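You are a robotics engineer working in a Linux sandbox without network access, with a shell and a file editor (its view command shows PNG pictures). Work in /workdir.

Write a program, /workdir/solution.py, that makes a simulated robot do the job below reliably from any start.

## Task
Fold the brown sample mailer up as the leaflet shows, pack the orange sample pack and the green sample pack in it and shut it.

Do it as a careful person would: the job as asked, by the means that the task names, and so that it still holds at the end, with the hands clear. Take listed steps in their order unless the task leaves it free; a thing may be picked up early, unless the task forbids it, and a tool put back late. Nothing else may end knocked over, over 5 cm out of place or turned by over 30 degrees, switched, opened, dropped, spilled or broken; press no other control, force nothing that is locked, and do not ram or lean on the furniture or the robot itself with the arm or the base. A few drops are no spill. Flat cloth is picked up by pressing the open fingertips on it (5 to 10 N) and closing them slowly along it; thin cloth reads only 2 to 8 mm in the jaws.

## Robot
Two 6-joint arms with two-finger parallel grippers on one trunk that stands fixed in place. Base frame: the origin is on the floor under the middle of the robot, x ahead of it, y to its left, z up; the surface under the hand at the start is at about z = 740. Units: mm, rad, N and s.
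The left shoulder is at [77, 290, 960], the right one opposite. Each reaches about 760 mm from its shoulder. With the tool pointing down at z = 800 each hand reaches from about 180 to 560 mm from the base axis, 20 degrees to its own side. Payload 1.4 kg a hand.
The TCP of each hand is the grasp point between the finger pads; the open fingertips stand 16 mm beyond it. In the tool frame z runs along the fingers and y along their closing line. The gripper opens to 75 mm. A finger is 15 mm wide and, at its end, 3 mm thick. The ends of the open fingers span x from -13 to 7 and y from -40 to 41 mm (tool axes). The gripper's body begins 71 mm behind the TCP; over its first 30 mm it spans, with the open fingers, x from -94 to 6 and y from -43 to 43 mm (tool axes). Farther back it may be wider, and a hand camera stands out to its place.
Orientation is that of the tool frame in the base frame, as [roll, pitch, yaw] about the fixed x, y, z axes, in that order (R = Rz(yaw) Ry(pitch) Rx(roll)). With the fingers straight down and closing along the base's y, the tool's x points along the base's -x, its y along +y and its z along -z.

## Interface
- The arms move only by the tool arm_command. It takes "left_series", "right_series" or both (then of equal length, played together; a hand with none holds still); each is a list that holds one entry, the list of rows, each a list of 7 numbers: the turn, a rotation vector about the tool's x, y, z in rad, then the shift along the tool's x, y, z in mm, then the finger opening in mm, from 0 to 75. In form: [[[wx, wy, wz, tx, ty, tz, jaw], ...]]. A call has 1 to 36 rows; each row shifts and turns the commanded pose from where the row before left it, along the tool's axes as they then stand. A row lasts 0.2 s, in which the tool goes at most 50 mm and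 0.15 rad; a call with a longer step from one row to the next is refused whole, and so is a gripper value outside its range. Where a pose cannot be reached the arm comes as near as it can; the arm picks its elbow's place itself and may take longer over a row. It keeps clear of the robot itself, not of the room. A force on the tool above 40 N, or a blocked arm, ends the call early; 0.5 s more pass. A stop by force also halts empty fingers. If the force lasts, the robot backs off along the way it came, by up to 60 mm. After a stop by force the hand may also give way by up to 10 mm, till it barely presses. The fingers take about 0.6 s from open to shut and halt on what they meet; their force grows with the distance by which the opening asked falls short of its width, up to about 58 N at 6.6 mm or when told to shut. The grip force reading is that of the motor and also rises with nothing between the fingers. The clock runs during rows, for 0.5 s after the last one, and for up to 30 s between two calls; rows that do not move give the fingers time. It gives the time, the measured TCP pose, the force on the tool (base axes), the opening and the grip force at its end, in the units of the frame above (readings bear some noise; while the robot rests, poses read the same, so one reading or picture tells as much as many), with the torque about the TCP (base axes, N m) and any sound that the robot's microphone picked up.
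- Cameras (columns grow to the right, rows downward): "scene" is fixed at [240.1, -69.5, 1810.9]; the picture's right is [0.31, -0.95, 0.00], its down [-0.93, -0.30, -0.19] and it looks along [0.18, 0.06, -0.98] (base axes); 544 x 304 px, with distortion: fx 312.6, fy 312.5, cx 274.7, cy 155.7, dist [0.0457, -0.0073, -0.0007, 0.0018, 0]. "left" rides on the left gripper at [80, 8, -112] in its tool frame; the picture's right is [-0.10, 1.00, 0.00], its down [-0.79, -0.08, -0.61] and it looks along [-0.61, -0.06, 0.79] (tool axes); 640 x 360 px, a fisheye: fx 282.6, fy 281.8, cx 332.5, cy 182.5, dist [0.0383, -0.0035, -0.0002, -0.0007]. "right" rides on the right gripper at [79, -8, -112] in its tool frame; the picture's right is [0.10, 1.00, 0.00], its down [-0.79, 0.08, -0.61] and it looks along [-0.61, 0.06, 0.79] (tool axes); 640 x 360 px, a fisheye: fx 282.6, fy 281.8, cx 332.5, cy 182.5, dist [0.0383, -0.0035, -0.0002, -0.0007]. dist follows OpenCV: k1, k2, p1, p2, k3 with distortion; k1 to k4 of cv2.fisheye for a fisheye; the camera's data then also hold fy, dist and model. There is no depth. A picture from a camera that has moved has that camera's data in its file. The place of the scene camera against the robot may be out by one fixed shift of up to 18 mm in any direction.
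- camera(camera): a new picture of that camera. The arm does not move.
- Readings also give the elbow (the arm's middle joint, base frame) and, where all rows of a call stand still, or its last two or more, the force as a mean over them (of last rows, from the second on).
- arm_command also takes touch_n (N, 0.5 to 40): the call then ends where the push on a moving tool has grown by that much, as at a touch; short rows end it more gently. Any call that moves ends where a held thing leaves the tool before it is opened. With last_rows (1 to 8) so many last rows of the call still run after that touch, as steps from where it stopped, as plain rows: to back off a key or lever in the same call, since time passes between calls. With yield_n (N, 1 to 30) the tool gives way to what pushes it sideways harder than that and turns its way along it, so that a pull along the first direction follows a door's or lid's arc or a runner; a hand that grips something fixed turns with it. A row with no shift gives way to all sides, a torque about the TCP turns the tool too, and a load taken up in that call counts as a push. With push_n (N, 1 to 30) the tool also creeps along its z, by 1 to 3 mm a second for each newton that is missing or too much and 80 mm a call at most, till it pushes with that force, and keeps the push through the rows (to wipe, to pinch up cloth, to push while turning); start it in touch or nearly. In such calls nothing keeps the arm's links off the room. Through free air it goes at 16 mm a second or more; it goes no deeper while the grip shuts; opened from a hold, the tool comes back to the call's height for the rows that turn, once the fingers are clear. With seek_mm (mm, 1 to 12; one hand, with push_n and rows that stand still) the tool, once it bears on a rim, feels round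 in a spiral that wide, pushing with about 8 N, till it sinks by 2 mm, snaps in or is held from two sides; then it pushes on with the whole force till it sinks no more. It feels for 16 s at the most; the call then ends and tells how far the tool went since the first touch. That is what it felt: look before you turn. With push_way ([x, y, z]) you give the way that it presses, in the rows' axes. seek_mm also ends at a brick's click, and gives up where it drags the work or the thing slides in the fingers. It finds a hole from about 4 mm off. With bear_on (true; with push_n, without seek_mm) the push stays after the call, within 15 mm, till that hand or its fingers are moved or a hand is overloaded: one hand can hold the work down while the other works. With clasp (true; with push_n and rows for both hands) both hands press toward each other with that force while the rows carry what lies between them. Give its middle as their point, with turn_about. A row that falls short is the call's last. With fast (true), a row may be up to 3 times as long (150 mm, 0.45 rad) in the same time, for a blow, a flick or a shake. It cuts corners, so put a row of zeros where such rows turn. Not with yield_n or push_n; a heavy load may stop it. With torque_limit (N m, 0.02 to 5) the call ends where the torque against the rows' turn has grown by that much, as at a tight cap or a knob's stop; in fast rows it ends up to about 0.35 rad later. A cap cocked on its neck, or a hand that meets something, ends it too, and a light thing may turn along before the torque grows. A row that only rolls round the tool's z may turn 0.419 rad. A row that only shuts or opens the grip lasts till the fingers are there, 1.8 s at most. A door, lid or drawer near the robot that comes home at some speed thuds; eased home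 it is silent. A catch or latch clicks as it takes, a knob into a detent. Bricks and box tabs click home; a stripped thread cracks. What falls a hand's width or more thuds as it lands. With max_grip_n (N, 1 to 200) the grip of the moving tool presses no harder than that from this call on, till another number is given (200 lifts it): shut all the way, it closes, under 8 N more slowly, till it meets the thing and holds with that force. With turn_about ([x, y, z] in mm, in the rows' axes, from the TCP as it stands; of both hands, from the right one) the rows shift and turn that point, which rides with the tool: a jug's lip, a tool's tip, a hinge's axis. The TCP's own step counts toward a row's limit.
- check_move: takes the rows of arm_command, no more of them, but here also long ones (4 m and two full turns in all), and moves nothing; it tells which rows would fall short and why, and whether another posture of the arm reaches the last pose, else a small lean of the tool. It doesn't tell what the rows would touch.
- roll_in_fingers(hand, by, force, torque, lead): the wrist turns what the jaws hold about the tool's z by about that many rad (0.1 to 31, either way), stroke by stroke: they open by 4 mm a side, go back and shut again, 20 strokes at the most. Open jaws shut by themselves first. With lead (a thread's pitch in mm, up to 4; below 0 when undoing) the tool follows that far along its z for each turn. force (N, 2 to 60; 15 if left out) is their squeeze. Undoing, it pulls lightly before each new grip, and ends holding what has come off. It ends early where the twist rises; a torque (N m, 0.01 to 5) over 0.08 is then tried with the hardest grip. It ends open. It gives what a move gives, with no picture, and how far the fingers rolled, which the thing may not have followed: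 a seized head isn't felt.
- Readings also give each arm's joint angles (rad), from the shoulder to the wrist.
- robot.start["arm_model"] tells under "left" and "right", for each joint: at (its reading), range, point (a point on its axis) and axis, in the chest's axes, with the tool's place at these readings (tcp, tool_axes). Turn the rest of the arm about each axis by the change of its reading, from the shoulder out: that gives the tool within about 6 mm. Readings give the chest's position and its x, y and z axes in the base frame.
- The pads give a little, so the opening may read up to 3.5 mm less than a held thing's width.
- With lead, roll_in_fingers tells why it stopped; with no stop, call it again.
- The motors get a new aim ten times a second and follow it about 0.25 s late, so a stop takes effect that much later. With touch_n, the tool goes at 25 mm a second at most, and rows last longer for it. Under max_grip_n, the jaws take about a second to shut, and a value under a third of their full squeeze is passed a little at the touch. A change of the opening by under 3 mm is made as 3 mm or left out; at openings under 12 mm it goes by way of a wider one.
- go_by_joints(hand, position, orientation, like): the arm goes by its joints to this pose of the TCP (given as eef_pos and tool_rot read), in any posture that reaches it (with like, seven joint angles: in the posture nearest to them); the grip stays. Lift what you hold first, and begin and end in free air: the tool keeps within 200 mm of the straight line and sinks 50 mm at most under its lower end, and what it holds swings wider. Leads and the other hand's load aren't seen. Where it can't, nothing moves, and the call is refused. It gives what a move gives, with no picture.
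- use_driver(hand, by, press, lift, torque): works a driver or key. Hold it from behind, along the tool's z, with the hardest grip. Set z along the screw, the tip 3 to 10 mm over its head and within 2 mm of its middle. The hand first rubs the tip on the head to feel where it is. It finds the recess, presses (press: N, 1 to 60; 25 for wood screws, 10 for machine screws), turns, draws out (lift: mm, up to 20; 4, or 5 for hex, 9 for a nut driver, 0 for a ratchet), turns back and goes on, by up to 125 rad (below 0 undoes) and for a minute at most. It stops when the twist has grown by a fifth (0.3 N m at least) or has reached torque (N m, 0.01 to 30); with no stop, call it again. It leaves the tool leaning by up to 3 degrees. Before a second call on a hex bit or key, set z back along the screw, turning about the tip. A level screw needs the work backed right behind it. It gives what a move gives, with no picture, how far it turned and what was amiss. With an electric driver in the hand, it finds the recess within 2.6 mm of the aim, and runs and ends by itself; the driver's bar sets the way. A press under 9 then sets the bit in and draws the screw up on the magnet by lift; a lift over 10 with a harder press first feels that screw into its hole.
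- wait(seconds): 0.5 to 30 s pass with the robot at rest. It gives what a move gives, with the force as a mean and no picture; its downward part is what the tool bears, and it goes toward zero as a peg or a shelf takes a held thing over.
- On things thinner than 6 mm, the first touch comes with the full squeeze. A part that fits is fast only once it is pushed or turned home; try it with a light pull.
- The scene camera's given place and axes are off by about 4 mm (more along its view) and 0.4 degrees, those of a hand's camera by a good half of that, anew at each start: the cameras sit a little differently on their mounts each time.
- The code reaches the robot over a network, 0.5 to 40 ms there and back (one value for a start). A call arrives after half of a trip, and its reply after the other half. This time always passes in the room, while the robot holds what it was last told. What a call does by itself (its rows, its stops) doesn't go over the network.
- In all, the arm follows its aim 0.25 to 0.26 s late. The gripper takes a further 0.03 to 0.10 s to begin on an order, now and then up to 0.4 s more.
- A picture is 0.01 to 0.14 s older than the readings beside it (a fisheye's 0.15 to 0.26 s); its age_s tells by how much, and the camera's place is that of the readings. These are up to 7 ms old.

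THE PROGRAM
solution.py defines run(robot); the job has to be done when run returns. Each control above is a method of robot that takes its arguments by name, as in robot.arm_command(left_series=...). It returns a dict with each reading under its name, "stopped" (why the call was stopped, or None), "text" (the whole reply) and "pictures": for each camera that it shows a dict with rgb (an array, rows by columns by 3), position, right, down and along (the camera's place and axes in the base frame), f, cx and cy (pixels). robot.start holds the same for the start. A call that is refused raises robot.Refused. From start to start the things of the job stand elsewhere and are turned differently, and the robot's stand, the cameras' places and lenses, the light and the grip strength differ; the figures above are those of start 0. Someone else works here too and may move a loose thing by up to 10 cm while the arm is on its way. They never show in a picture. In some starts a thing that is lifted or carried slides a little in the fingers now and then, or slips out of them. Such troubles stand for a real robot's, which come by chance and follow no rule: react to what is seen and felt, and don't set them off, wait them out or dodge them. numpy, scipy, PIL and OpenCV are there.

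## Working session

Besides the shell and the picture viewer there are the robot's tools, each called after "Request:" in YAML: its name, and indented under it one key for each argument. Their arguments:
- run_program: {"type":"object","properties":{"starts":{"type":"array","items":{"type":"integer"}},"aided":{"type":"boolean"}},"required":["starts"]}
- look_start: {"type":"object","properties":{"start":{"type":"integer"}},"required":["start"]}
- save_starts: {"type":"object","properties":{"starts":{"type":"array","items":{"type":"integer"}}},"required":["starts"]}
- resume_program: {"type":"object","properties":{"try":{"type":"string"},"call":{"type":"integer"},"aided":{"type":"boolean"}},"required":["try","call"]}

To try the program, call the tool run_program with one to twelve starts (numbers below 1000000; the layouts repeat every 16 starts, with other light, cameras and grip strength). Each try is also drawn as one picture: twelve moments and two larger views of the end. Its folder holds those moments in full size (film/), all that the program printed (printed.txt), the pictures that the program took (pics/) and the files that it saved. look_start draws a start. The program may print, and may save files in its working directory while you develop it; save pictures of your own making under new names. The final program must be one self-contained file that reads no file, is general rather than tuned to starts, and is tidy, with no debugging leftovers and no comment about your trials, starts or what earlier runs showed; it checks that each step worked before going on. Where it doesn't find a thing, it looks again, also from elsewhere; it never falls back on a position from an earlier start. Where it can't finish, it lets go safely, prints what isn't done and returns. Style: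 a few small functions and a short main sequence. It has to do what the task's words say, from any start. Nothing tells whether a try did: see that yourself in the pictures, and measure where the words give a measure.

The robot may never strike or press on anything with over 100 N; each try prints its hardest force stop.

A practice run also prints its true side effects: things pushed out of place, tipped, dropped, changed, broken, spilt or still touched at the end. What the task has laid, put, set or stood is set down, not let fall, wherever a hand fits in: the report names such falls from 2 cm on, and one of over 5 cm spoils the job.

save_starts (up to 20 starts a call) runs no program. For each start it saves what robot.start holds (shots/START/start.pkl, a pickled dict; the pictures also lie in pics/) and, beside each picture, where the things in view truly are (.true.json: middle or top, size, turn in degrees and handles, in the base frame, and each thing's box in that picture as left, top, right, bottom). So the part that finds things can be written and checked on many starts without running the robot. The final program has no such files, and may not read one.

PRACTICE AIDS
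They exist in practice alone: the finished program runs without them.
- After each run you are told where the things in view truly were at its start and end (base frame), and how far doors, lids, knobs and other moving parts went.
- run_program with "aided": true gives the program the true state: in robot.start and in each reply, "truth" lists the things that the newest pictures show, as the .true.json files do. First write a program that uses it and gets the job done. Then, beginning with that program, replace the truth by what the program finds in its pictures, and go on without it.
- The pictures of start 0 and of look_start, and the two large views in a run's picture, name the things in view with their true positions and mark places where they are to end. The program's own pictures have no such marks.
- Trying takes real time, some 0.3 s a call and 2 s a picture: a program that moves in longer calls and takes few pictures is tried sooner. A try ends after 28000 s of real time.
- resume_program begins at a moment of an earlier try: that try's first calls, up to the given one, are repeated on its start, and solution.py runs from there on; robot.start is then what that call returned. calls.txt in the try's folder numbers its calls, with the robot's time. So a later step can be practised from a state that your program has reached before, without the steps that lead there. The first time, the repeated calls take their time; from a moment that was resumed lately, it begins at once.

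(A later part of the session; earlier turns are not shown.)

Request:
run_program:
  starts: [0,6]
  aided: true

```text
start 0: the program ran to its end; ended at 655 s after 430 calls; force stops 0; side effects: sample mailer is still touched; sample mailer left side is still touched; sample mailer left roll is still touched; picture: runs/108_start0/film.png
truly, at the start (base frame, mm): brown sample mailer middle [307.0, -7.0, 741.0], turned -90.0 degrees; orange sample pack middle [333.0, 301.0, 749.0], turned -58.0 degrees; brown sample mailer inside top [311.0, -7.0, 743.0], turned -90.0 degrees; green sample pack middle [406.0, -346.0, 749.0], turned 161.0 degrees; brown sample mailer left outer wall middle [306.0, 123.0, 741.0], turned to 0.0 degrees (shut 90.0, open 0.0); brown sample mailer left wall top middle [306.0, 158.0, 741.0], turned to 0.0 degrees (shut 90.0, open 0.0); brown sample mailer right wall top middle [308.0, -172.0, 741.0], turned to 0.0 degrees (shut 90.0, open 0.0); brown sample mailer right inner wall middle [308.0, -206.0, 741.0], turned to 0.0 degrees (shut 90.0, open 0.0); brown sample mailer right outer wall middle [308.0, -137.0, 741.0], turned to 0.0 degrees (shut 90.0, open 0.0); brown sample mailer left inner wall middle [306.0, 192.0, 741.0], turned to 0.0 degrees (shut 90.0, open 0.0); brown sample mailer right back ear middle [400.0, -129.0, 741.0], turned to 0.0 degrees (shut 90.0, open 0.0); brown sample mailer left back ear middle [398.0, 116.0, 741.0], turned to 0.0 degrees (shut 90.0, open 0.0); brown sample mailer left front ear middle [215.0, 115.0, 741.0], turned to -0.0 degrees (shut 90.0, open 0.0); brown sample mailer right front ear middle [216.0, -130.0, 741.0], turned to -0.0 degrees (shut 90.0, open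 0.0); brown sample mailer right lid wing middle [493.0, -116.0, 741.0], turned to 0.0 degrees (shut 90.0, open 0.0); brown sample mailer back wall middle [400.0, -6.0, 741.0], turned to -0.0 degrees (shut 90.0, open 0.0)
truly, at the end (base frame, mm): brown sample mailer middle [389.0, -3.0, 741.0], turned -92.0 degrees; orange sample pack middle [367.0, 440.0, 749.0], turned 0.0 degrees; brown sample mailer inside top [393.0, -3.0, 743.0], turned -92.0 degrees; green sample pack middle [400.0, -386.0, 749.0], turned -180.0 degrees; brown sample mailer left back ear middle [426.0, 91.0, 772.0], turned to 89.6 degrees (shut 90.0, open 0.0); brown sample mailer left inner wall middle [392.0, 88.0, 776.0], turned to 108.6 degrees (shut 90.0, open 0.0); brown sample mailer left outer wall middle [392.0, 95.0, 773.0], turned to 89.9 degrees (shut 90.0, open 0.0); brown sample mailer left wall top middle [392.0, 92.0, 806.0], turned to 69.6 degrees (shut 90.0, open 0.0); brown sample mailer left front ear middle [357.0, 94.0, 773.0], turned to 89.6 degrees (shut 90.0, open 0.0); brown sample mailer right front ear middle [350.0, -95.0, 773.0], turned to 93.7 degrees (shut 90.0, open 0.0); brown sample mailer front wall middle [326.0, -1.0, 773.0], turned to 87.0 degrees (shut 90.0, open 0.0); brown sample mailer right back ear middle [419.0, -98.0, 772.0], turned to 91.5 degrees (shut 90.0, open 0.0); brown sample mailer back wall middle [450.0, -5.0, 773.0], turned to 90.2 degrees (shut 90.0, open 0.0); brown sample mailer right outer wall middle [384.0, -133.0, 742.0], turned to 0.0 degrees (shut 90.0, open 0.0); brown sample mailer left lid wing middle [494.0, 104.0, 850.0], turned to 1.3 degrees (shut 90.0, open 0.0); brown sample mailer right wall top middle [383.0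, -168.0, 742.0], turned to -0.5 degrees (shut 90.0, open 0.0)
truly, parts that move: brown sample mailer left outer wall turns from 90 (shut) to 0 (open) degrees: 0 at the start, -0.1 to 90.6 on the way, 89.9 at the end; brown sample mailer left wall top turns from 90 (shut) to 0 (open) degrees: 0 at the start, -0.5 to 76 on the way, 69.6 at the end; brown sample mailer right wall top turns from 90 (shut) to 0 (open) degrees: 0 at the start, -0.6 to 11.2 on the way, -0.5 at the end; brown sample mailer right inner wall turns from 90 (shut) to 0 (open) degrees: 0 at the start, -0.1 to 41.9 on the way, 15.7 at the end; brown sample mailer right outer wall turns from 90 (shut) to 0 (open) degrees: 0 at the start, -0.1 to 0.7 on the way, 0 at the end; brown sample mailer left inner wall turns from 90 (shut) to 0 (open) degrees: 0 at the start, 0 to 128.2 on the way, 108.6 at the end; brown sample mailer right back ear turns from 90 (shut) to 0 (open) degrees: 0 at the start, -78.9 to 156.2 on the way, 91.5 at the end; brown sample mailer left back ear turns from 90 (shut) to 0 (open) degrees: 0 at the start, -78.9 to 153.2 on the way, 89.6 at the end
:
  File "solution.py", line 715, in run_stages_
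  File "<string>", line 1, in <module>
  File "solution.py", line 965, in latchL
  File "solution.py", line 835, in latch
<run_path>.Failed: no click

start 6: the program ran to its end; ended at 953 s after 637 calls; force stops 0; side effects: none; picture: runs/108_start6/film.png
truly, at the start (base frame, mm): brown sample mailer middle [453.0, -95.0, 741.0], turned -147.0 degrees; orange sample pack middle [387.0, 337.0, 749.0], turned 98.0 degrees; brown sample mailer inside top [455.0, -98.0, 743.0], turned -147.0 degrees; green sample pack middle [380.0, -372.0, 749.0], turned 84.0 degrees; brown sample mailer front wall middle [402.0, -17.0, 741.0], turned to 0.0 degrees (shut 90.0, open 0.0); brown sample mailer right front ear middle [300.0, -85.0, 741.0], turned to -0.0 degrees (shut 90.0, open 0.0); brown sample mailer right inner wall middle [287.0, -204.0, 741.0], turned to 0.0 degrees (shut 90.0, open 0.0); brown sample mailer right wall top middle [315.0, -185.0, 741.0], turned to 0.0 degrees (shut 90.0, open 0.0); brown sample mailer left front ear middle [505.0, 49.0, 741.0], turned to -0.0 degrees (shut 90.0, open 0.0); brown sample mailer right outer wall middle [344.0, -166.0, 741.0], turned to 0.0 degrees (shut 90.0, open 0.0); brown sample mailer right back ear middle [401.0, -239.0, 741.0], turned to 0.0 degrees (shut 90.0, open 0.0); brown sample mailer right lid wing middle [462.0, -311.0, 741.0], turned to 0.0 degrees (shut 90.0, open 0.0); brown sample mailer back wall middle [504.0, -173.0, 741.0], turned to -0.0 degrees (shut 90.0, open 0.0); brown sample mailer left outer wall middle [562.0, -24.0, 741.0], turned to 0.0 degrees (shut 90.0, open 0.0); brown sample mailer left wall top middle [591.0, -5.0, 741.0], turned to 0.0 degrees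 (shut 90.0, open 0.0); brown sample mailer lid middle [554.0, -249.0, 741.0], turned to 0.0 degrees (shut 90.0, open 0.0)
truly, at the end (base frame, mm): brown sample mailer left wall top middle [395.0, 111.0, 805.0], turned to 86.9 degrees (shut 90.0, open 0.0); brown sample mailer right wall top middle [399.0, -80.0, 805.0], turned to 88.6 degrees (shut 90.0, open 0.0); brown sample mailer left outer wall middle [395.0, 114.0, 773.0], turned to 89.6 degrees (shut 90.0, open 0.0); brown sample mailer left lid wing middle [396.0, 101.0, 779.0], turned to 93.2 degrees (shut 90.0, open 0.0); brown sample mailer left inner wall middle [395.0, 107.0, 774.0], turned to 92.5 degrees (shut 90.0, open 0.0); brown sample mailer right outer wall middle [399.0, -83.0, 773.0], turned to 89.6 degrees (shut 90.0, open 0.0); brown sample mailer right lid wing middle [399.0, -72.0, 779.0], turned to 90.1 degrees (shut 90.0, open 0.0); brown sample mailer right inner wall middle [399.0, -76.0, 774.0], turned to 90.7 degrees (shut 90.0, open 0.0); brown sample mailer lid middle [397.0, 15.0, 802.0], turned to 91.1 degrees (shut 90.0, open 0.0); brown sample mailer back wall middle [458.0, 17.0, 773.0], turned to 91.1 degrees (shut 90.0, open 0.0); brown sample mailer front wall middle [335.0, 14.0, 773.0], turned to 89.3 degrees (shut 90.0, open 0.0)
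truly, parts that move: brown sample mailer front wall turns from 90 (shut) to 0 (open) degrees: 0 at the start, 0 to 153.1 on the way, 89.3 at the end; brown sample mailer right front ear turns from 90 (shut) to 0 (open) degrees: -0 at the start, -52.2 to 155.9 on the way, 89.5 at the end; brown sample mailer right inner wall turns from 90 (shut) to 0 (open) degrees: 0 at the start, -0.1 to 128.2 on the way, 90.7 at the end; brown sample mailer right wall top turns from 90 (shut) to 0 (open) degrees: 0 at the start, -0.2 to 90.4 on the way, 88.6 at the end; brown sample mailer left front ear turns from 90 (shut) to 0 (open) degrees: -0 at the start, -52.2 to 156.3 on the way, 89.5 at the end; brown sample mailer right outer wall turns from 90 (shut) to 0 (open) degrees: 0 at the start, -0.1 to 90.5 on the way, 89.6 at the end; brown sample mailer right back ear turns from 90 (shut) to 0 (open) degrees: 0 at the start, -77.2 to 159.7 on the way, 89.5 at the end; brown sample mailer right lid wing turns from 90 (shut) to 0 (open) degrees: 0 at the start, 0 to 153.1 on the way, 90.1 at the end
.9 4.8 1.2] z0 t0| Lt=86 lid=91 Lw=93 Rw=90 T=88
636 LOOK [384.  15.   0.] moved [1. 5. 1.] s695 err[-0.6  0.2  0.6] F=89 B=92 lid=85(91) T=91 Lw=86(93) Rw=88
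637 after home: Lt=86 lid=91 Lw=93 Rw=90
```

```bash
cd /workdir && cat dev/p.py && python3 dev/p.py 108_start0 330 | cut -c1-260 | head -120
```

```text
# p.py run from [to] : log of these stages; true angles only where changed
import sys,re,glob
a=sys.argv[2]; b=sys.argv[3] if len(sys.argv)>3 else a; pat=sys.argv[4] if len(sys.argv)>4 else ''
for d in sorted(glob.glob(f'/workdir/runs/{sys.argv[1]}*')):
    print('#',d.split('/')[-1]); p=q=False; last={}; seen={}
    for l in open(d+'/log.txt'):
        l=l.rstrip()
        if l.startswith('=='):
            n=l.split()[1]
            if n==a: p=True
            elif q: p=False
            if n==b: q=True
            continue
        if ' after ' in l and 'stopped' not in l or 'File' in l or 'Traceback' in l or not l: continue
        l=re.sub(r'-?\d+\.\d*',lambda m:'%d'%round(float(m[0])),l); l=' '.join(l.split()).replace('[ ','[').replace(' ]',']').replace('|box ','|'); l=re.sub(r' z[01] t0','',l); l=re.sub(r' (\||err)\[-?[01] -?[01] 0\]\|?','',l); l=re.sub(r' moved \[-?[01] -?[01] 0\]| g0/[345]\d','',l)
        show=p and re.search(pat,l)
        def f(m):
            D=seen if 'LOOK' in l else last; k,v=m[1],int(m[2])
            if abs(D.get(k,0)-v)<(1 if k in 'FB' and v>70 and D is last else 3) and not m[3]: return ''
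            if show: D[k]=v
            return m[0]
        l=re.sub(r' ([A-Za-z]+)=(-?\d+)(\(-?\d+\))?',f,l)
        if show: print(l[:190])
# 108_start0
```

View /workdir/runs/108_start0/film.png

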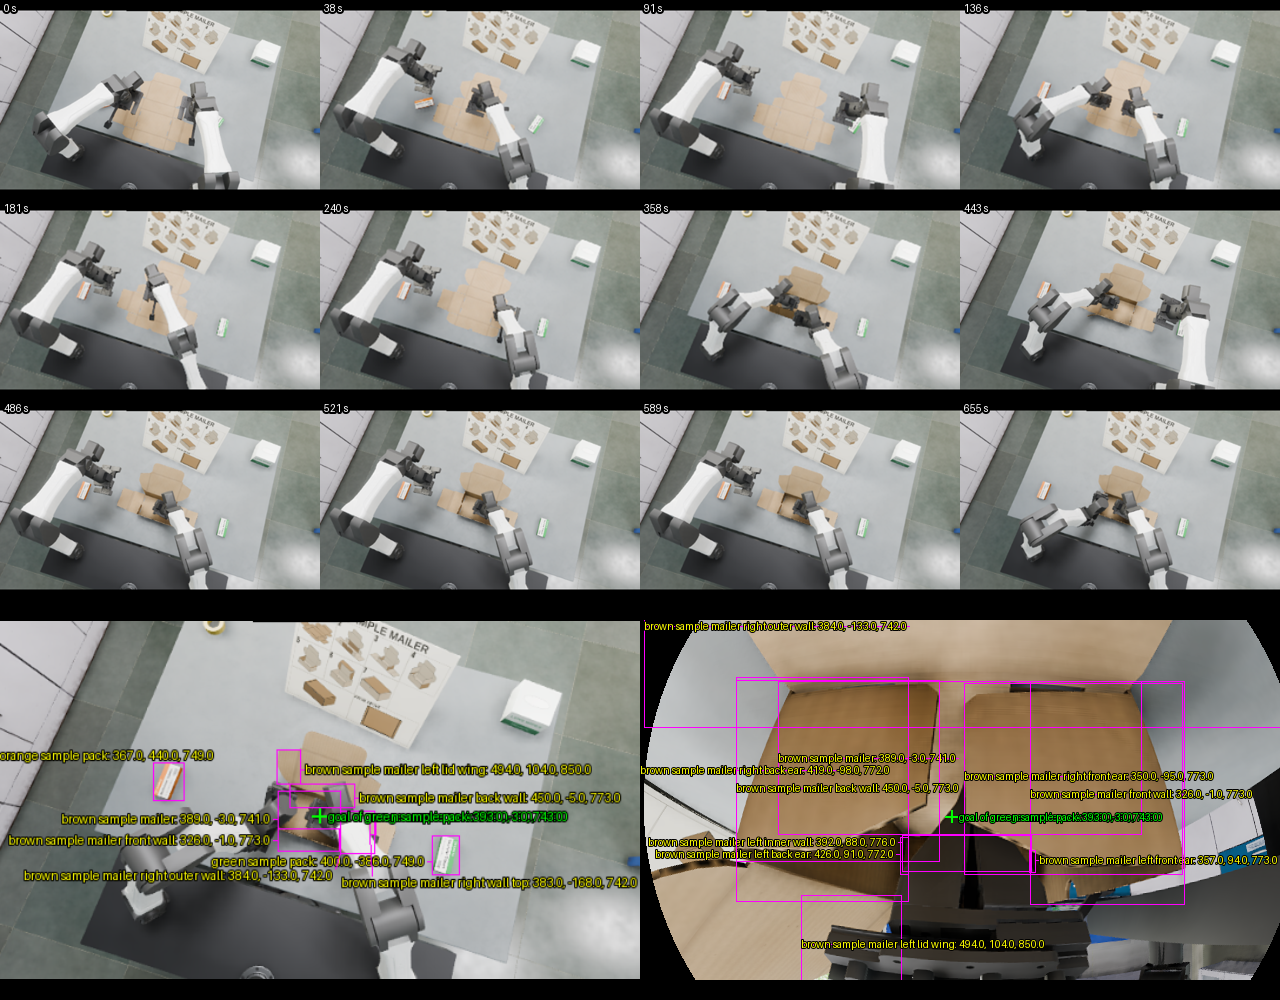

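```bash
cd /workdir && python3 dev/p.py 108_start0 true_up latchL | cut -c1-220 | head -80; python3 dev/p.py 108_start6 true_up latchR | cut -c1-220 | head -80
```

```text
# 108_start0
325 LOOK [388 -2 -2] s446 F=86 B=80 lid=-40 LFe=86(92) Li=15 Ri=15
331 square: L[1 72 58] e[-1 0 1] f[-2 3 15] g38/0 F=91 B=92 LFe=91 RFe=93 LBe=89 RBe=91 lid=-42
333 squared: L[6 170 116] e[6 0 1] f[-3 -2 1] Li=15 B=90
336 LOOK [389 -1 -1] s387 F=91 B=90
343 eased: L[-55 55 51] e[1 1 -1] f[4 -2 -2]
347 LOOK [389 -1 -1] s418 LFe=85(92)
357 eased: L[-58 56 50] e[-2 2 -2] f[4 0 -2] F=88
361 LOOK [389 0 -1] s441 F=88 LFe=85(92)
365 LOOK [389 0 -1] s453 LFe=85(92)
373 under: L[-4 222 5] e[-1 0 -1] f[2 1 -2] F=87
375 up: L[12 107 110] e[-4 0 -4] f[-1 2 3] Lo=73 Lt=7 Li=29
377 260: L[27 92 30] e[7 -3 5] f[-2 2 6] g14/10 Lo=90 Lt=42 Li=127
24 30 382 pressed 7: L[29 92 15] e[5 0 2] f[-9 3 30] g19/2 |[0 0 -1]| Lt=76 Li=94
384 j14: L[28 93 15] e[4 -1 2] f[-10 4 28] g15/8 |[0 0 -1]| Lt=72 Li=99
386 j0: L[29 95 16] e[5 -1 4] f[-5 2 23] g9/34 |[0 0 -1]| Li=108
388 j10: L[29 94 16] e[5 -2 4] f[-4 4 24] g10/8 |[0 0 -1]| Lt=68
390 j13: L[29 93 16] e[5 -2 4] f[-5 4 25] g13/1 |[0 0 -1]|
392 j0: L[29 94 16] e[5 -2 4] f[-5 3 26] g9/40 |[0 0 -1]|
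394 j11: L[29 94 16] e[5 -2 4] f[-6 4 26] g11/2 |[0 0 -1]|
396 j14: L[29 94 15] e[5 0 3] f[-7 5 26] g14/1 |[0 0 -1]|
29 398 pressed 7: L[30 91 16] e[6 0 4] f[-8 4 29] g20/1 |[0 0 -1]|
400 j14: L[30 93 17] e[6 -1 5] f[-6 1 26] g15/1 |[0 0 -1]|
402 j0: L[30 96 18] e[6 0 5] f[-5 1 18] g8/40 |[0 0 -1]|
404 j10: L[29 94 17] e[5 -2 5] f[-3 2 18] g10/5 |[0 0 -1]|
406 j13: L[29 92 16] e[5 -2 4] f[-4 3 22] g13/1 |[0 0 -1]|
408 j0: L[28 94 16] e[4 -2 4] f[1 1 21] g9/38 |[0 0 -1]|
410 j11: L[30 94 16] e[6 -1 4] f[-4 4 24] g11/1 |[0 0 -1]|
412 j14: L[29 92 16] e[5 -2 4] f[-5 4 25] g14/1 |[0 0 -1]|
26 28 30 416 pressed 12: L[28 92 12] e[4 0 1] f[-6 3 30] g20/3 |[0 0 -1]|
418 j14: L[27 96 11] e[3 2 0] f[-5 2 28] g15/1 |[0 0 -1]|
420 j0: L[26 96 13] e[2 0 2] f[-2 4 27] g9/39 |[0 0 -1]|
422 j10: L[28 95 13] e[4 -1 2] f[-5 3 27] g10/6 |[0 0 -1]|
424 j13: L[26 94 12] e[2 0 1] f[-3 3 27] g13/1 |[0 0 -1]|
426 j0: L[25 97 11] e[1 1 0] f[-1 2 27] g9/38 |[0 0 -1]|
428 j11: L[27 95 12] e[3 0 1] f[-3 2 28] g11/2 |[0 0 -1]|
430 j14: L[26 93 11] e[2 -1 0] f[-2 2 27] g14/1 |[0 0 -1]|
<run_path>.Failed: no click
# 108_start6
343 LOOK [387 2 -1] s435 F=85 B=79 lid=-41 Li=14 Ri=17
349 square: L[-9 72 56] e[-11 0 -1] f[-2 3 16] g38/0 Li=16 F=92 B=88 LFe=91 RFe=91 LBe=92 RBe=93
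351 squared: L[1 169 114] e[1 -1 -1] f[-3 -1 1] F=91
354 LOOK [386 1 -1] s369 F=91 B=89
364 eased: L[-56 55 51] e[-1 1 -1] f[3 -1 -1] F=89 lid=-42
368 LOOK [387 2 -1] s353
372 LOOK [387 1 -1] s307
381 under: L[-6 223 6] e[-3 0 0] f[1 1 -2]
383 up: L[11 108 109] e[-5 1 -5] f[0 1 2] Lo=73 Lt=7 Li=29
385 260: L[25 91 30] e[5 -4 5] f[1 0 4] g14/14 Lo=90 Lt=40 Li=129
15 24 390 pressed 7: L[26 90 15] e[2 -2 3] f[-6 2 24] g19/1 Lt=76 Li=93
392 j14: L[25 91 15] e[1 -3 3] f[-4 2 19] g16/12 Lt=73 Li=98
394 j0: L[25 94 16] e[1 -2 4] f[1 -2 16] g9/33 Li=107 B=87 LBe=89
[call 395 heard: click, click]
396 j10: L[25 93 15] e[1 -3 2] f[-1 1 17] g10/0 Lt=81 Li=98
400 holds: L[27 95 15] e[3 -1 6] f[-6 1 20] g9/38 Lt=90 Li=90
405 LOOK [386 2 -1] s358
414 under: R[-5 -222 6] e[-2 0 0] f[2 -1 -3] Ri=18
416 up: R[12 -106 111] e[-4 1 -3] f[-2 -2 1] Ro=71 Rt=8 Ri=32
418 260: R[27 -92 31] e[7 3 7] f[-2 -2 6] g14/9 Ro=90 Rt=41 Ri=128 RBe=90
18 20 23 424 pressed 10: R[28 -92 15] e[4 0 4] f[-7 0 23] g19/1 Rt=74 Ri=95 B=88
[call 425 heard: click, click]
427 j14: R[24 -94 10] e[0 0 -1] f[-3 0 23] g14/0 Rt=90 Ri=90
431 holds: R[28 -96 14] e[4 0 5] f[-4 0 19] g9/36
```

```bash
cd /workdir && cat src/a_geom.py src/b_mailer.py src/b_vision.py
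```

```text
import re

import cv2
import numpy as np
from scipy.ndimage import map_coordinates
from scipy.optimize import least_squares
from scipy.spatial.transform import Rotation

# ---------------------------------------------------------------- geometry

SIDE = {"left": 1, "right": -1}
TABLE = 740.0
CARD = 3.0
DOWN = np.diag([-1.0, 1.0, -1.0])
TIP = np.array([0.0, 0.0, 16.0])
norm = np.linalg.norm


def turn(vector):
    return Rotation.from_rotvec(vector).as_matrix()


def turn_vector(R):
    return Rotation.from_matrix(R).as_rotvec()


def rx(deg):
    c, s = np.cos(np.radians(deg)), np.sin(np.radians(deg))
    return np.array([[1, 0, 0], [0, c, -s], [0, s, c]])


def ry(deg):
    c, s = np.cos(np.radians(deg)), np.sin(np.radians(deg))
    return np.array([[c, 0, s], [0, 1, 0], [-s, 0, c]])


def rz(deg):
    c, s = np.cos(np.radians(deg)), np.sin(np.radians(deg))
    return np.array([[c, -s, 0], [s, c, 0], [0, 0, 1]])


def compose(a, b):
    """Poses are pairs (position, rotation matrix); b is given in a's frame."""
    return a[0] + a[1] @ b[0], a[1] @ b[1]


def inverse(a):
    return -a[1].T @ a[0], a[1].T


# ---------------------------------------------------------------- arm model (joint angles in degrees)

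JOINT_MIN = np.array([-148.0, -88, 2, -88, 2, -118])
JOINT_MAX = np.array([173.0, 118, 175, 88, 178, 118])
FLANGE = np.array([[0, 0, 1.0], [0, 1, 0], [-1, 0, 0]])


def chain(side, q):
    """The TCP pose, and a point on and the direction of each joint's axis."""
    r1 = rz(-side * q[0])
    r2 = r1 @ ry(q[1])
    r3 = r2 @ ry(q[2] - 90)
    r4 = r3 @ ry(q[3])
    r5 = r4 @ rz(side * (q[4] - 90))
    r6 = r5 @ rx(-side * q[5])
    points = np.cumsum([[60, 300 * side, 960], r1 @ [20, 0, 0], r2 @ [0, 0, 264], r3 @ [245, 0, 60],
                        r4 @ [74, 0, 0], [0, 0, 0]], axis=0)
    axes = np.array([[0, 0, -side], r1[:, 1], r1[:, 1], r1[:, 1], side * r4[:, 2], -side * r5[:, 0]])
    return (points[5] + r6 @ [166.3, 0, -44], r6 @ FLANGE), points, axes


def joints_for(side, pose):
    """Joint angles for a TCP pose, and the room left to the nearest limit (below 0: out of reach)."""
    p, R = pose
    wrist = p - R @ [44, 0, 166.3] - [60, 300 * side, 960]
    heading = np.degrees(np.arctan2(wrist[1], wrist[0]))
    M = rz(-heading) @ R @ FLANGE.T
    yaw, pitch = np.degrees([np.arcsin(np.clip(M[1, 0], -1, 1)), np.arctan2(-M[2, 0], M[0, 0])])
    M = rz(-yaw) @ ry(-pitch) @ M
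    roll = np.degrees(np.arctan2(M[2, 1], M[1, 1]))
    r, _, z = [np.hypot(wrist[0], wrist[1]) - 20, 0, wrist[2]] - ry(pitch) @ [74, 0, 0]
    a, b = 264.0, np.hypot(245, 60)
    d = np.hypot(r, z)
    shoulder = np.degrees(np.arctan2(r, z) - np.arccos(np.clip((a * a + d * d - b * b) / (2 * a * d), -1, 1)))
    elbow = np.degrees(np.arccos(np.clip((d * d - a * a - b * b) / (2 * a * b), -1, 1)) + np.arctan2(60, 245))
    q = np.array([-side * heading, shoulder, elbow, pitch - shoulder - elbow + 90, 90 + side * yaw, -side * roll])
    return q, min((q - JOINT_MIN).min(), (JOINT_MAX - q).min(), a + b - d)


def error_modes(side, q):
    """Columns: how each possible flaw of the arm shifts (mm) and turns (rad) the TCP."""
    (p, R), points, axes = chain(side, q)

    def twist(axis, centre):
        return np.radians(np.r_[np.cross(axis, p - centre), axis])

    masses = [1.25, 0.85, 0.46, 0.35, 0.6]
    centres = np.vstack([(points[1:4] + points[2:5]) / 2, points[4] + np.outer([20, 75], R[:, 2])])
    load = [axes[i] @ np.cross(masses[i - 1:] @ (centres[i - 1:] - points[i]), [0, 0, -0.00981]) for i in (1, 2, 3)]
    offsets = [twist(a, c) for a, c in zip(axes, points)]
    shifts = [np.r_[a, 0, 0, 0] for a in [*R.T, *np.eye(3)]]
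    leans = [twist(a, p) for a in R.T[:2]] + [twist(a, [350, 100 * side, 800]) for a in np.eye(3)]
    return np.array(offsets + shifts + leans + [offsets[i + 1] * (load[i] - m) for i, m in enumerate((7, 4, 0))]).T


ERROR_MEAN = np.r_[np.zeros(15), -1.3, 0, 0.1, 0.2, 0.6]
ERROR_SPREAD = np.r_[0.7, 1, 1.2, 2, 2, 3, [2.5] * 3, [6] * 3, 1.5, 1.5, 0.8, 0.8, 0.8, 0.07, 0.2, 0.5]


# ---------------------------------------------------------------- cameras

def given_pose(pic):
    u, _, v = np.linalg.svd(np.array([pic["right"], pic["down"], pic["along"]], float).T)
    return np.array(pic["position"], float), u @ v


def project(pic, pose, points):
    X, k = (np.asarray(points, float) - pose[0]) @ pose[1], pic["dist"]
    if pic["model"] == "fisheye":
        r = np.hypot(X[..., 0], X[..., 1]) + 1e-9
        t = np.arctan2(r, X[..., 2])
        g = t * np.polyval([*k[::-1], 1], np.minimum(t, 1.6) ** 2) / r
        x, y = X[..., 0] * g, X[..., 1] * g
    else:
        a, b = X[..., 0] / np.maximum(X[..., 2], 1), X[..., 1] / np.maximum(X[..., 2], 1)
        r2 = np.minimum(a * a + b * b, 3)
        g = np.polyval([k[4], k[1], k[0], 1], r2)
        x = a * g + 2 * k[2] * a * b + k[3] * (r2 + 2 * a * a)
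        y = b * g + 2 * k[3] * a * b + k[2] * (r2 + 2 * b * b)
    return np.stack([x * pic["f"] + pic["cx"], y * pic["fy"] + pic["cy"]], -1)


def rays(pic, pose, pixels):
    K = np.array([[pic["f"], 0, pic["cx"]], [0, pic["fy"], pic["cy"]], [0, 0, 1]])
    undistort = cv2.fisheye.undistortPoints if pic["model"] == "fisheye" else cv2.undistortPoints
    flat = undistort(np.array(pixels, float).reshape(-1, 1, 2), K, np.array(pic["dist"], float)).reshape(-1, 2)
    return np.c_[flat, np.ones(len(flat))] @ pose[1].T


def top_view(pic, pose, xs, ys, z):
    """The picture as it falls on a level plane: rows follow xs, columns ys."""
    X, Y = np.meshgrid(xs, ys, indexing="ij")
    uv = project(pic, pose, np.stack([X, Y, np.full(X.shape, z)], -1)).astype(np.float32)
    return cv2.remap(pic["rgb"], uv[..., 0], uv[..., 1], cv2.INTER_LINEAR)


# ---------------------------------------------------------------- the mailer
# Mailer frame: origin on the table under the middle of the floor panel, u toward the lid, v to the left.
# A panel: the one it hangs on, a point of their crease, the way from the crease into it, its outline when flat.

def mirrored(half):
    return half + [(u, -v) for u, v in half[::-1]]


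EAR = [(65, 94.8), (122.3, 94.8), (119.7, 127.3), (106.3, 151.3), (68, 151.3), (65, 148)]
WING = [(127.5, 86.7), (127.5, 93), (129, 98), (138, 112.5), (157.5, 129.2), (178.3, 140.4), (218.2, 140.4), (237.6, 86.7)]
INNER = [(-58.8, 168), (-56, 227.8), (-46, 227.8), (-45, 231), (-21, 231), (-20, 227.8)]
PANELS = {"floor": (None, (0, 0), (1, 0), mirrored([(-61.5, 98.2), (61.5, 98.2)])),
          "front": ("floor", (-61.5, 0), (-1, 0), mirrored([(-113.5, 3), (-117, 8), (-124, 10), (-124, 94.8), (-61.5, 94.8)])),
          "back": ("floor", (61.5, 0), (1, 0), mirrored([(61.5, 94.8), (124.6, 94.8)])),
          "lid": ("back", (124.6, 0), (1, 0), mirrored([(124.6, 86.7), (244, 86.7)])),
          "tuck": ("lid", (244, 0), (1, 0), mirrored([(244, 82.8), (284, 81.8), (295, 74.6), (300.4, 62.5)]))}
for _hand, _side in SIDE.items():
    for _name, _parent, _crease, _outline in (
            ("front ear", "front", 94.8, [(-u, v) for u, v in EAR]), ("back ear", "back", 94.8, EAR), ("wing", "lid", 86.7, WING),
            ("outer", "floor", 98.2, [(-63, 98.2), (-63, 161), (63, 161), (63, 98.2)]),
            ("rim", _hand + " outer", 161, [(-59.1, 161), (-58.8, 168), (58.8, 168), (59.1, 161)]),
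            ("inner", _hand + " rim", 168, INNER + [(-u, v) for u, v in INNER[::-1]])):
        PANELS[_hand + " " + _name] = _parent, (0, _crease * _side), (0, _side), [(u, v * _side) for u, v in _outline]


def fold(angles):
    """Each panel's pose (from its flat place to its folded one) at these crease angles; those left out are 0."""
    poses = {None: (np.zeros(3), np.eye(3))}
    for name, (parent, crease, way, _) in PANELS.items():
        R, pivot = turn(np.radians(angles.get(name, 0)) * np.array([way[1], -way[0], 0])), np.array([*crease, CARD / 2])
        poses[name] = compose(poses[parent], (pivot - R @ pivot, R))
    return poses



def frame(place):
    return np.array([place[0], place[1], TABLE]), rz(place[2])


def folded(shape, owner, points):
    """Where points of the flat blank are in the base frame. A shape is x, y, yaw and then the creases' angles."""
    poses = fold(dict(zip(CREASES, shape[3:])))
    p, R = (np.array(part)[owner] for part in zip(*[compose(frame(shape), poses[name]) for name in PANELS]))
    return p + np.einsum("nij,nj->ni", R, points)


def edge_samples():
    """Along all panels' sides: the panel's number, a point and the direction there that leads off the panel."""
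    for owner, (_, _, _, outline) in enumerate(PANELS.values()):
        polygon = np.array(outline if cv2.contourArea(np.float32(outline), True) < 0 else outline[::-1], float)
        for a, b in zip(polygon, np.roll(polygon, -1, 0)):
            n = int(norm(b - a) // 4)
            for i in range(n):
                yield owner, [*(a + (b - a) * (i + 0.5) / n), CARD], [a[1] - b[1], b[0] - a[0], 0] / norm(b - a)


CREASES = list(PANELS)[1:]
OWNER, EDGE_POINTS, EDGE_NORMALS = map(np.array, zip(*edge_samples()))

# ---------------------------------------------------------------- seeing the mailer

MOUNT = {"left": (np.array([80.3, 7.8, -112]), turn(np.radians([-28.43, -31.39, 91.8]))),
         "right": (np.array([79.2, -8.5, -112]), turn(np.radians([-30.57, -27.74, 81.1])))}


def camera_mount(hand, pics):
    """The camera's pose in the tool frame, from where it sees the two open fingertips."""
    grey = np.max([p["rgb"].mean(2) for p in pics], 0).astype(np.float32)
    tips = []
    for y in (-39.6, 39.6):
        u, v = project(pics[0], MOUNT[hand], [6.5, y, 15.3]).astype(int)
        window = cv2.resize(grey[v - 22:v + 23, u - 22:u + 23], None, fx=5, fy=5, interpolation=cv2.INTER_CUBIC)
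        dark = (window < (np.median(window) + window.min()) / 2).astype(np.uint8)
        _, labels, stats, _ = cv2.connectedComponentsWithStats(dark)
        rows, cols = np.nonzero(labels == 1 + stats[1:, 4].argmax())
        near = (rows > rows.min() + 5) & (rows < rows.min() + 25)
        tips.append([u - 22.4 + cols[near].mean() / 5, v - 22.4 + rows.min() / 5])
    d = rays(pics[0], MOUNT[hand], tips)
    depth = np.linalg.lstsq(np.c_[-d[0], d[1]], [0, 79.2, 0], rcond=None)[0]
    return [6.5, 0, 15.3] - depth @ d / 2, MOUNT[hand][1]


def brownness(rgb):
    c = rgb.astype(np.float32)
    return (c[..., 0] - c[..., 2]) / (c.sum(-1) + 60)


def filled(size, pixels):
    mask = np.zeros(size, np.uint8)
    for i in range(len(PANELS)):
        cv2.fillPoly(mask, [np.int32(pixels[OWNER == i].round())], 1)
    return mask


def find_blank(pic, pose):
    """Rough place (x, y, yaw) of the flat blank in one picture, and how well its shape matches there."""
    res = 5.0
    xs, ys = np.arange(-150, 950, res), np.arange(-700, 700, res)
    view = top_view(pic, pose, xs, ys, TABLE + CARD)
    brown, seen = brownness(view), view.max(2) > 70
    brown = (np.clip((brown - np.percentile(brown[seen], 40)) / 0.05, 0, 1) * 2 - 1) * seen
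    best = (-1, None)
    for yaw in range(-180, 180, 3):
        shape = filled((141, 141), (EDGE_POINTS @ rz(yaw).T)[:, 1::-1] / res + 70)
        rim = cv2.dilate(shape, np.ones((9, 9))) - shape
        score = cv2.matchTemplate(brown.astype(np.float32), np.float32(shape / shape.sum() - rim / rim.sum()),
                                  cv2.TM_CCORR) / 2
        i, j = np.unravel_index(score.argmax(), score.shape)
        if score[i, j] > best[0]:
            best = score[i, j], np.array([xs[i + 70], ys[j + 70], yaw])
    return best[1], best[0]


def find_steps(pic, uv, n, reach):
    """Along each normal the strongest brown-to-grey step within reach pixels, and whether there is one."""
    if "warmth" not in pic:
        c = cv2.GaussianBlur(pic["rgb"].astype(np.float32), (0, 0), 0.7)
        dark = cv2.morphologyEx(np.uint8((c[..., 0] < 95) & (brownness(c) < 0.07)), cv2.MORPH_OPEN, np.ones((5, 5)))
        pic["warmth"] = np.where(cv2.dilate(dark, np.ones((7, 7))), np.nan, c[..., 0] - c[..., 2])
    s = np.arange(-reach - 2, reach + 2.01, 0.5)
    X = uv[:, None] + n[:, None] * s[:, None]
    w = map_coordinates(pic["warmth"], [X[..., 1], X[..., 0]], order=1, cval=np.nan)
    step = np.nan_to_num(w[:, :-6] + w[:, 1:-5] + w[:, 2:-4] - w[:, 4:-2] - w[:, 5:-1] - w[:, 6:]) / 3
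    i, k = np.arange(len(uv)), (step[:, 1:-1] * (1 - 0.3 * abs(s[4:-4]) / reach)).argmax(1) + 1
    a, b, c = step[i, k - 1], step[i, k], step[i, k + 1]
    offset = s[3 + k] + 0.25 * np.clip((c - a) / np.maximum(2 * b - a - c, 1e-6), -1, 1)
    return uv + n * offset[:, None], (b > 12) & (b >= np.maximum(a, c)) & (np.minimum(a, c) > 0)


def outline_matches(pic, camera, shape, reach):
    """Match the edges that stand against the background: their panels, flat points, pixels and normals."""
    low, high, out, along = (project(pic, camera, folded(shape, OWNER, EDGE_POINTS + shift)) for shift in
                             ([0, 0, -CARD], 0, EDGE_NORMALS, np.cross(EDGE_NORMALS, [0, 0, 1])))
    n = (along - high)[:, ::-1] * [-1, 1]
    n *= (np.sign(((out - high) * n).sum(1)) / (norm(n, axis=1) + 1e-9))[:, None]
    under = (((low - high) * n).sum(1) > 0)[:, None]
    uv, mask = np.where(under, low, high), filled(np.array(pic["rgb"].shape[:2]) * 2, low + high)
    free = ~np.any([map_coordinates(mask, 2 * (uv + n * d).T[::-1], order=0, cval=1) for d in (0.7, 2, 4)], 0)
    found, ok = find_steps(pic, uv[free], n[free], reach)
    free[free] = ok
    return OWNER[free], (EDGE_POINTS - under * [0, 0, CARD])[free], found[ok], n[free]


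def misses(pic, camera, shape, matches):
    owner, points, uv, n = matches
    return ((project(pic, camera, folded(shape, owner, points)) - uv) * n).sum(1)


def robust_step(residuals, x, scale):
    """One step on unknowns of spread 1, in which residuals well beyond the scale count for little."""
    miss = residuals(x)
    J = np.array([residuals(x + step) - miss for step in 1e-3 * np.eye(len(x))]).T / 1e-3
    step = np.zeros(len(x))
    for s in scale * np.array([2.5, 1.7, 1.3, 1, 1, 1]):
        weight = 0.4 * min(1, s) / (s ** 2 + (miss + J @ step) ** 2)
        step = np.linalg.solve(J.T * weight @ J + np.eye(len(x)), -J.T @ (weight * miss) - x)
    return x + step


def fit_mailer(views, guess, spread, reaches=(20, 12, 7, 4, 2, 2)):
    """Lay the mailer's outline on the views: (picture, camera pose, doubt about it in mm and degrees).
    Gives the shape and the views with their cameras corrected."""
    def unpack(x):
        return guess + spread * x[:len(guess)], [
            (pic, (p + doubt[0] * a, turn(np.radians(doubt[1] * b)) @ R), doubt)
            for (pic, (p, R), doubt), (a, b) in zip(views, x[len(guess):].reshape(-1, 2, 3))]

    def residuals(x):
        shape, moved = unpack(x)
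        return np.concatenate([misses(*view[:2], shape, m) for view, m in zip(moved, matches)])

    x = np.zeros(len(guess) + 6 * len(views))
    for reach in reaches:
        shape, moved = unpack(x)
        matches = [outline_matches(*view[:2], shape, reach) for view in moved]
        x = robust_step(residuals, x, reach / 5)
    return unpack(x)


def support(shape, views, reach=2):
    """How many points of the outline show in the views."""
    return sum(len(outline_matches(*view[:2], shape, reach)[0]) for view in views)


# ---------------------------------------------------------------- seeing the packs

PACK_TOP = TABLE + 19


def match_pack(pic, camera, near, half, res, yaws):
    """The best score and place (x, y, yaw) of a pack, label up or down, within half (x, y) of a point."""
    n = int(90 / res)
    xs, ys = (c + res * np.arange(-n - h // res, n + h // res + 1) for c, h in zip(near, half))
    tint, pale = cv2.split(top_view(pic, camera, xs, ys, PACK_TOP))
    best = (0, None)
    for yaw in yaws:
        top, label = (np.array([[-50, -22.5], [50, -22.5], [50, y], [-50, y]]) @ rz(-yaw)[:2, :2] for y in (22.5, 10.5))
        foot = top + (camera[0][:2] - near - top) * 19 / (camera[0][2] - TABLE)
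        whole, white = (np.float32(cv2.fillConvexPoly(np.zeros((2 * n + 1,) * 2, np.uint8), cv2.convexHull(
            np.int32(16 * (corners[:, ::-1] / res + n))), 1, shift=4)) for corners in (np.r_[top, foot], label))
        area = cv2.dilate(whole, cv2.getStructuringElement(cv2.MORPH_ELLIPSE, (int(16 / res) | 1,) * 2))
        for white in (white, 0 * white):
            a, b = (part - within * part.sum() / within.sum() for part, within in
                    ((whole - white, area), (0.4 * white, area - whole + white)))
            score = (cv2.matchTemplate(tint, a, cv2.TM_CCORR) + cv2.matchTemplate(pale, b, cv2.TM_CCORR)) * res / norm([a, b])
            i, j = np.unravel_index(score.argmax(), score.shape)
            if score[i, j] > best[0]:
                best = score[i, j], np.array([xs[i + n], ys[j + n], yaw])
    return best


def find_pack(pic, camera, colour, mailer):
    """Place (x, y, yaw) of the pack with this colour on its sides and on a band of its label, or None."""
    rgb = pic["rgb"]
    table = np.median(rgb[(abs(brownness(rgb)) < 0.05) & (rgb.min(2) > 80)], 0)
    r, g, b = cv2.split(np.float32(rgb * table[1] / table))
    card = cv2.dilate(filled(r.shape, project(pic, camera, folded(mailer, OWNER, EDGE_POINTS))), np.ones((7, 7)))
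    tint = np.clip(r - g - 42 * card if colour == "orange" else np.minimum(g - r, 1.6 * (g - b)), 8, 50) - 8
    pale = np.clip(2 * cv2.morphologyEx(b, cv2.MORPH_CLOSE, np.ones((7, 7))) - b - table[1], -25, 50)
    pale *= cv2.dilate(cv2.blur(tint, (5, 5)), np.ones((121, 121))) > 15
    pic, under = dict(pic, rgb=np.dstack([tint, np.float32(pale)])), np.array([420, camera[0][1]])
    score, place = match_pack(pic, camera, under, (230, 420), 3, range(0, 360, 8))
    if score > 300:
        score, place = match_pack(pic, camera, place[:2], (50, 50), 1, place[2] + np.r_[-14:15:2, 166:195:2])
    print("pack", place, int(score))  # DEV
    return place if score > 750 else None
```

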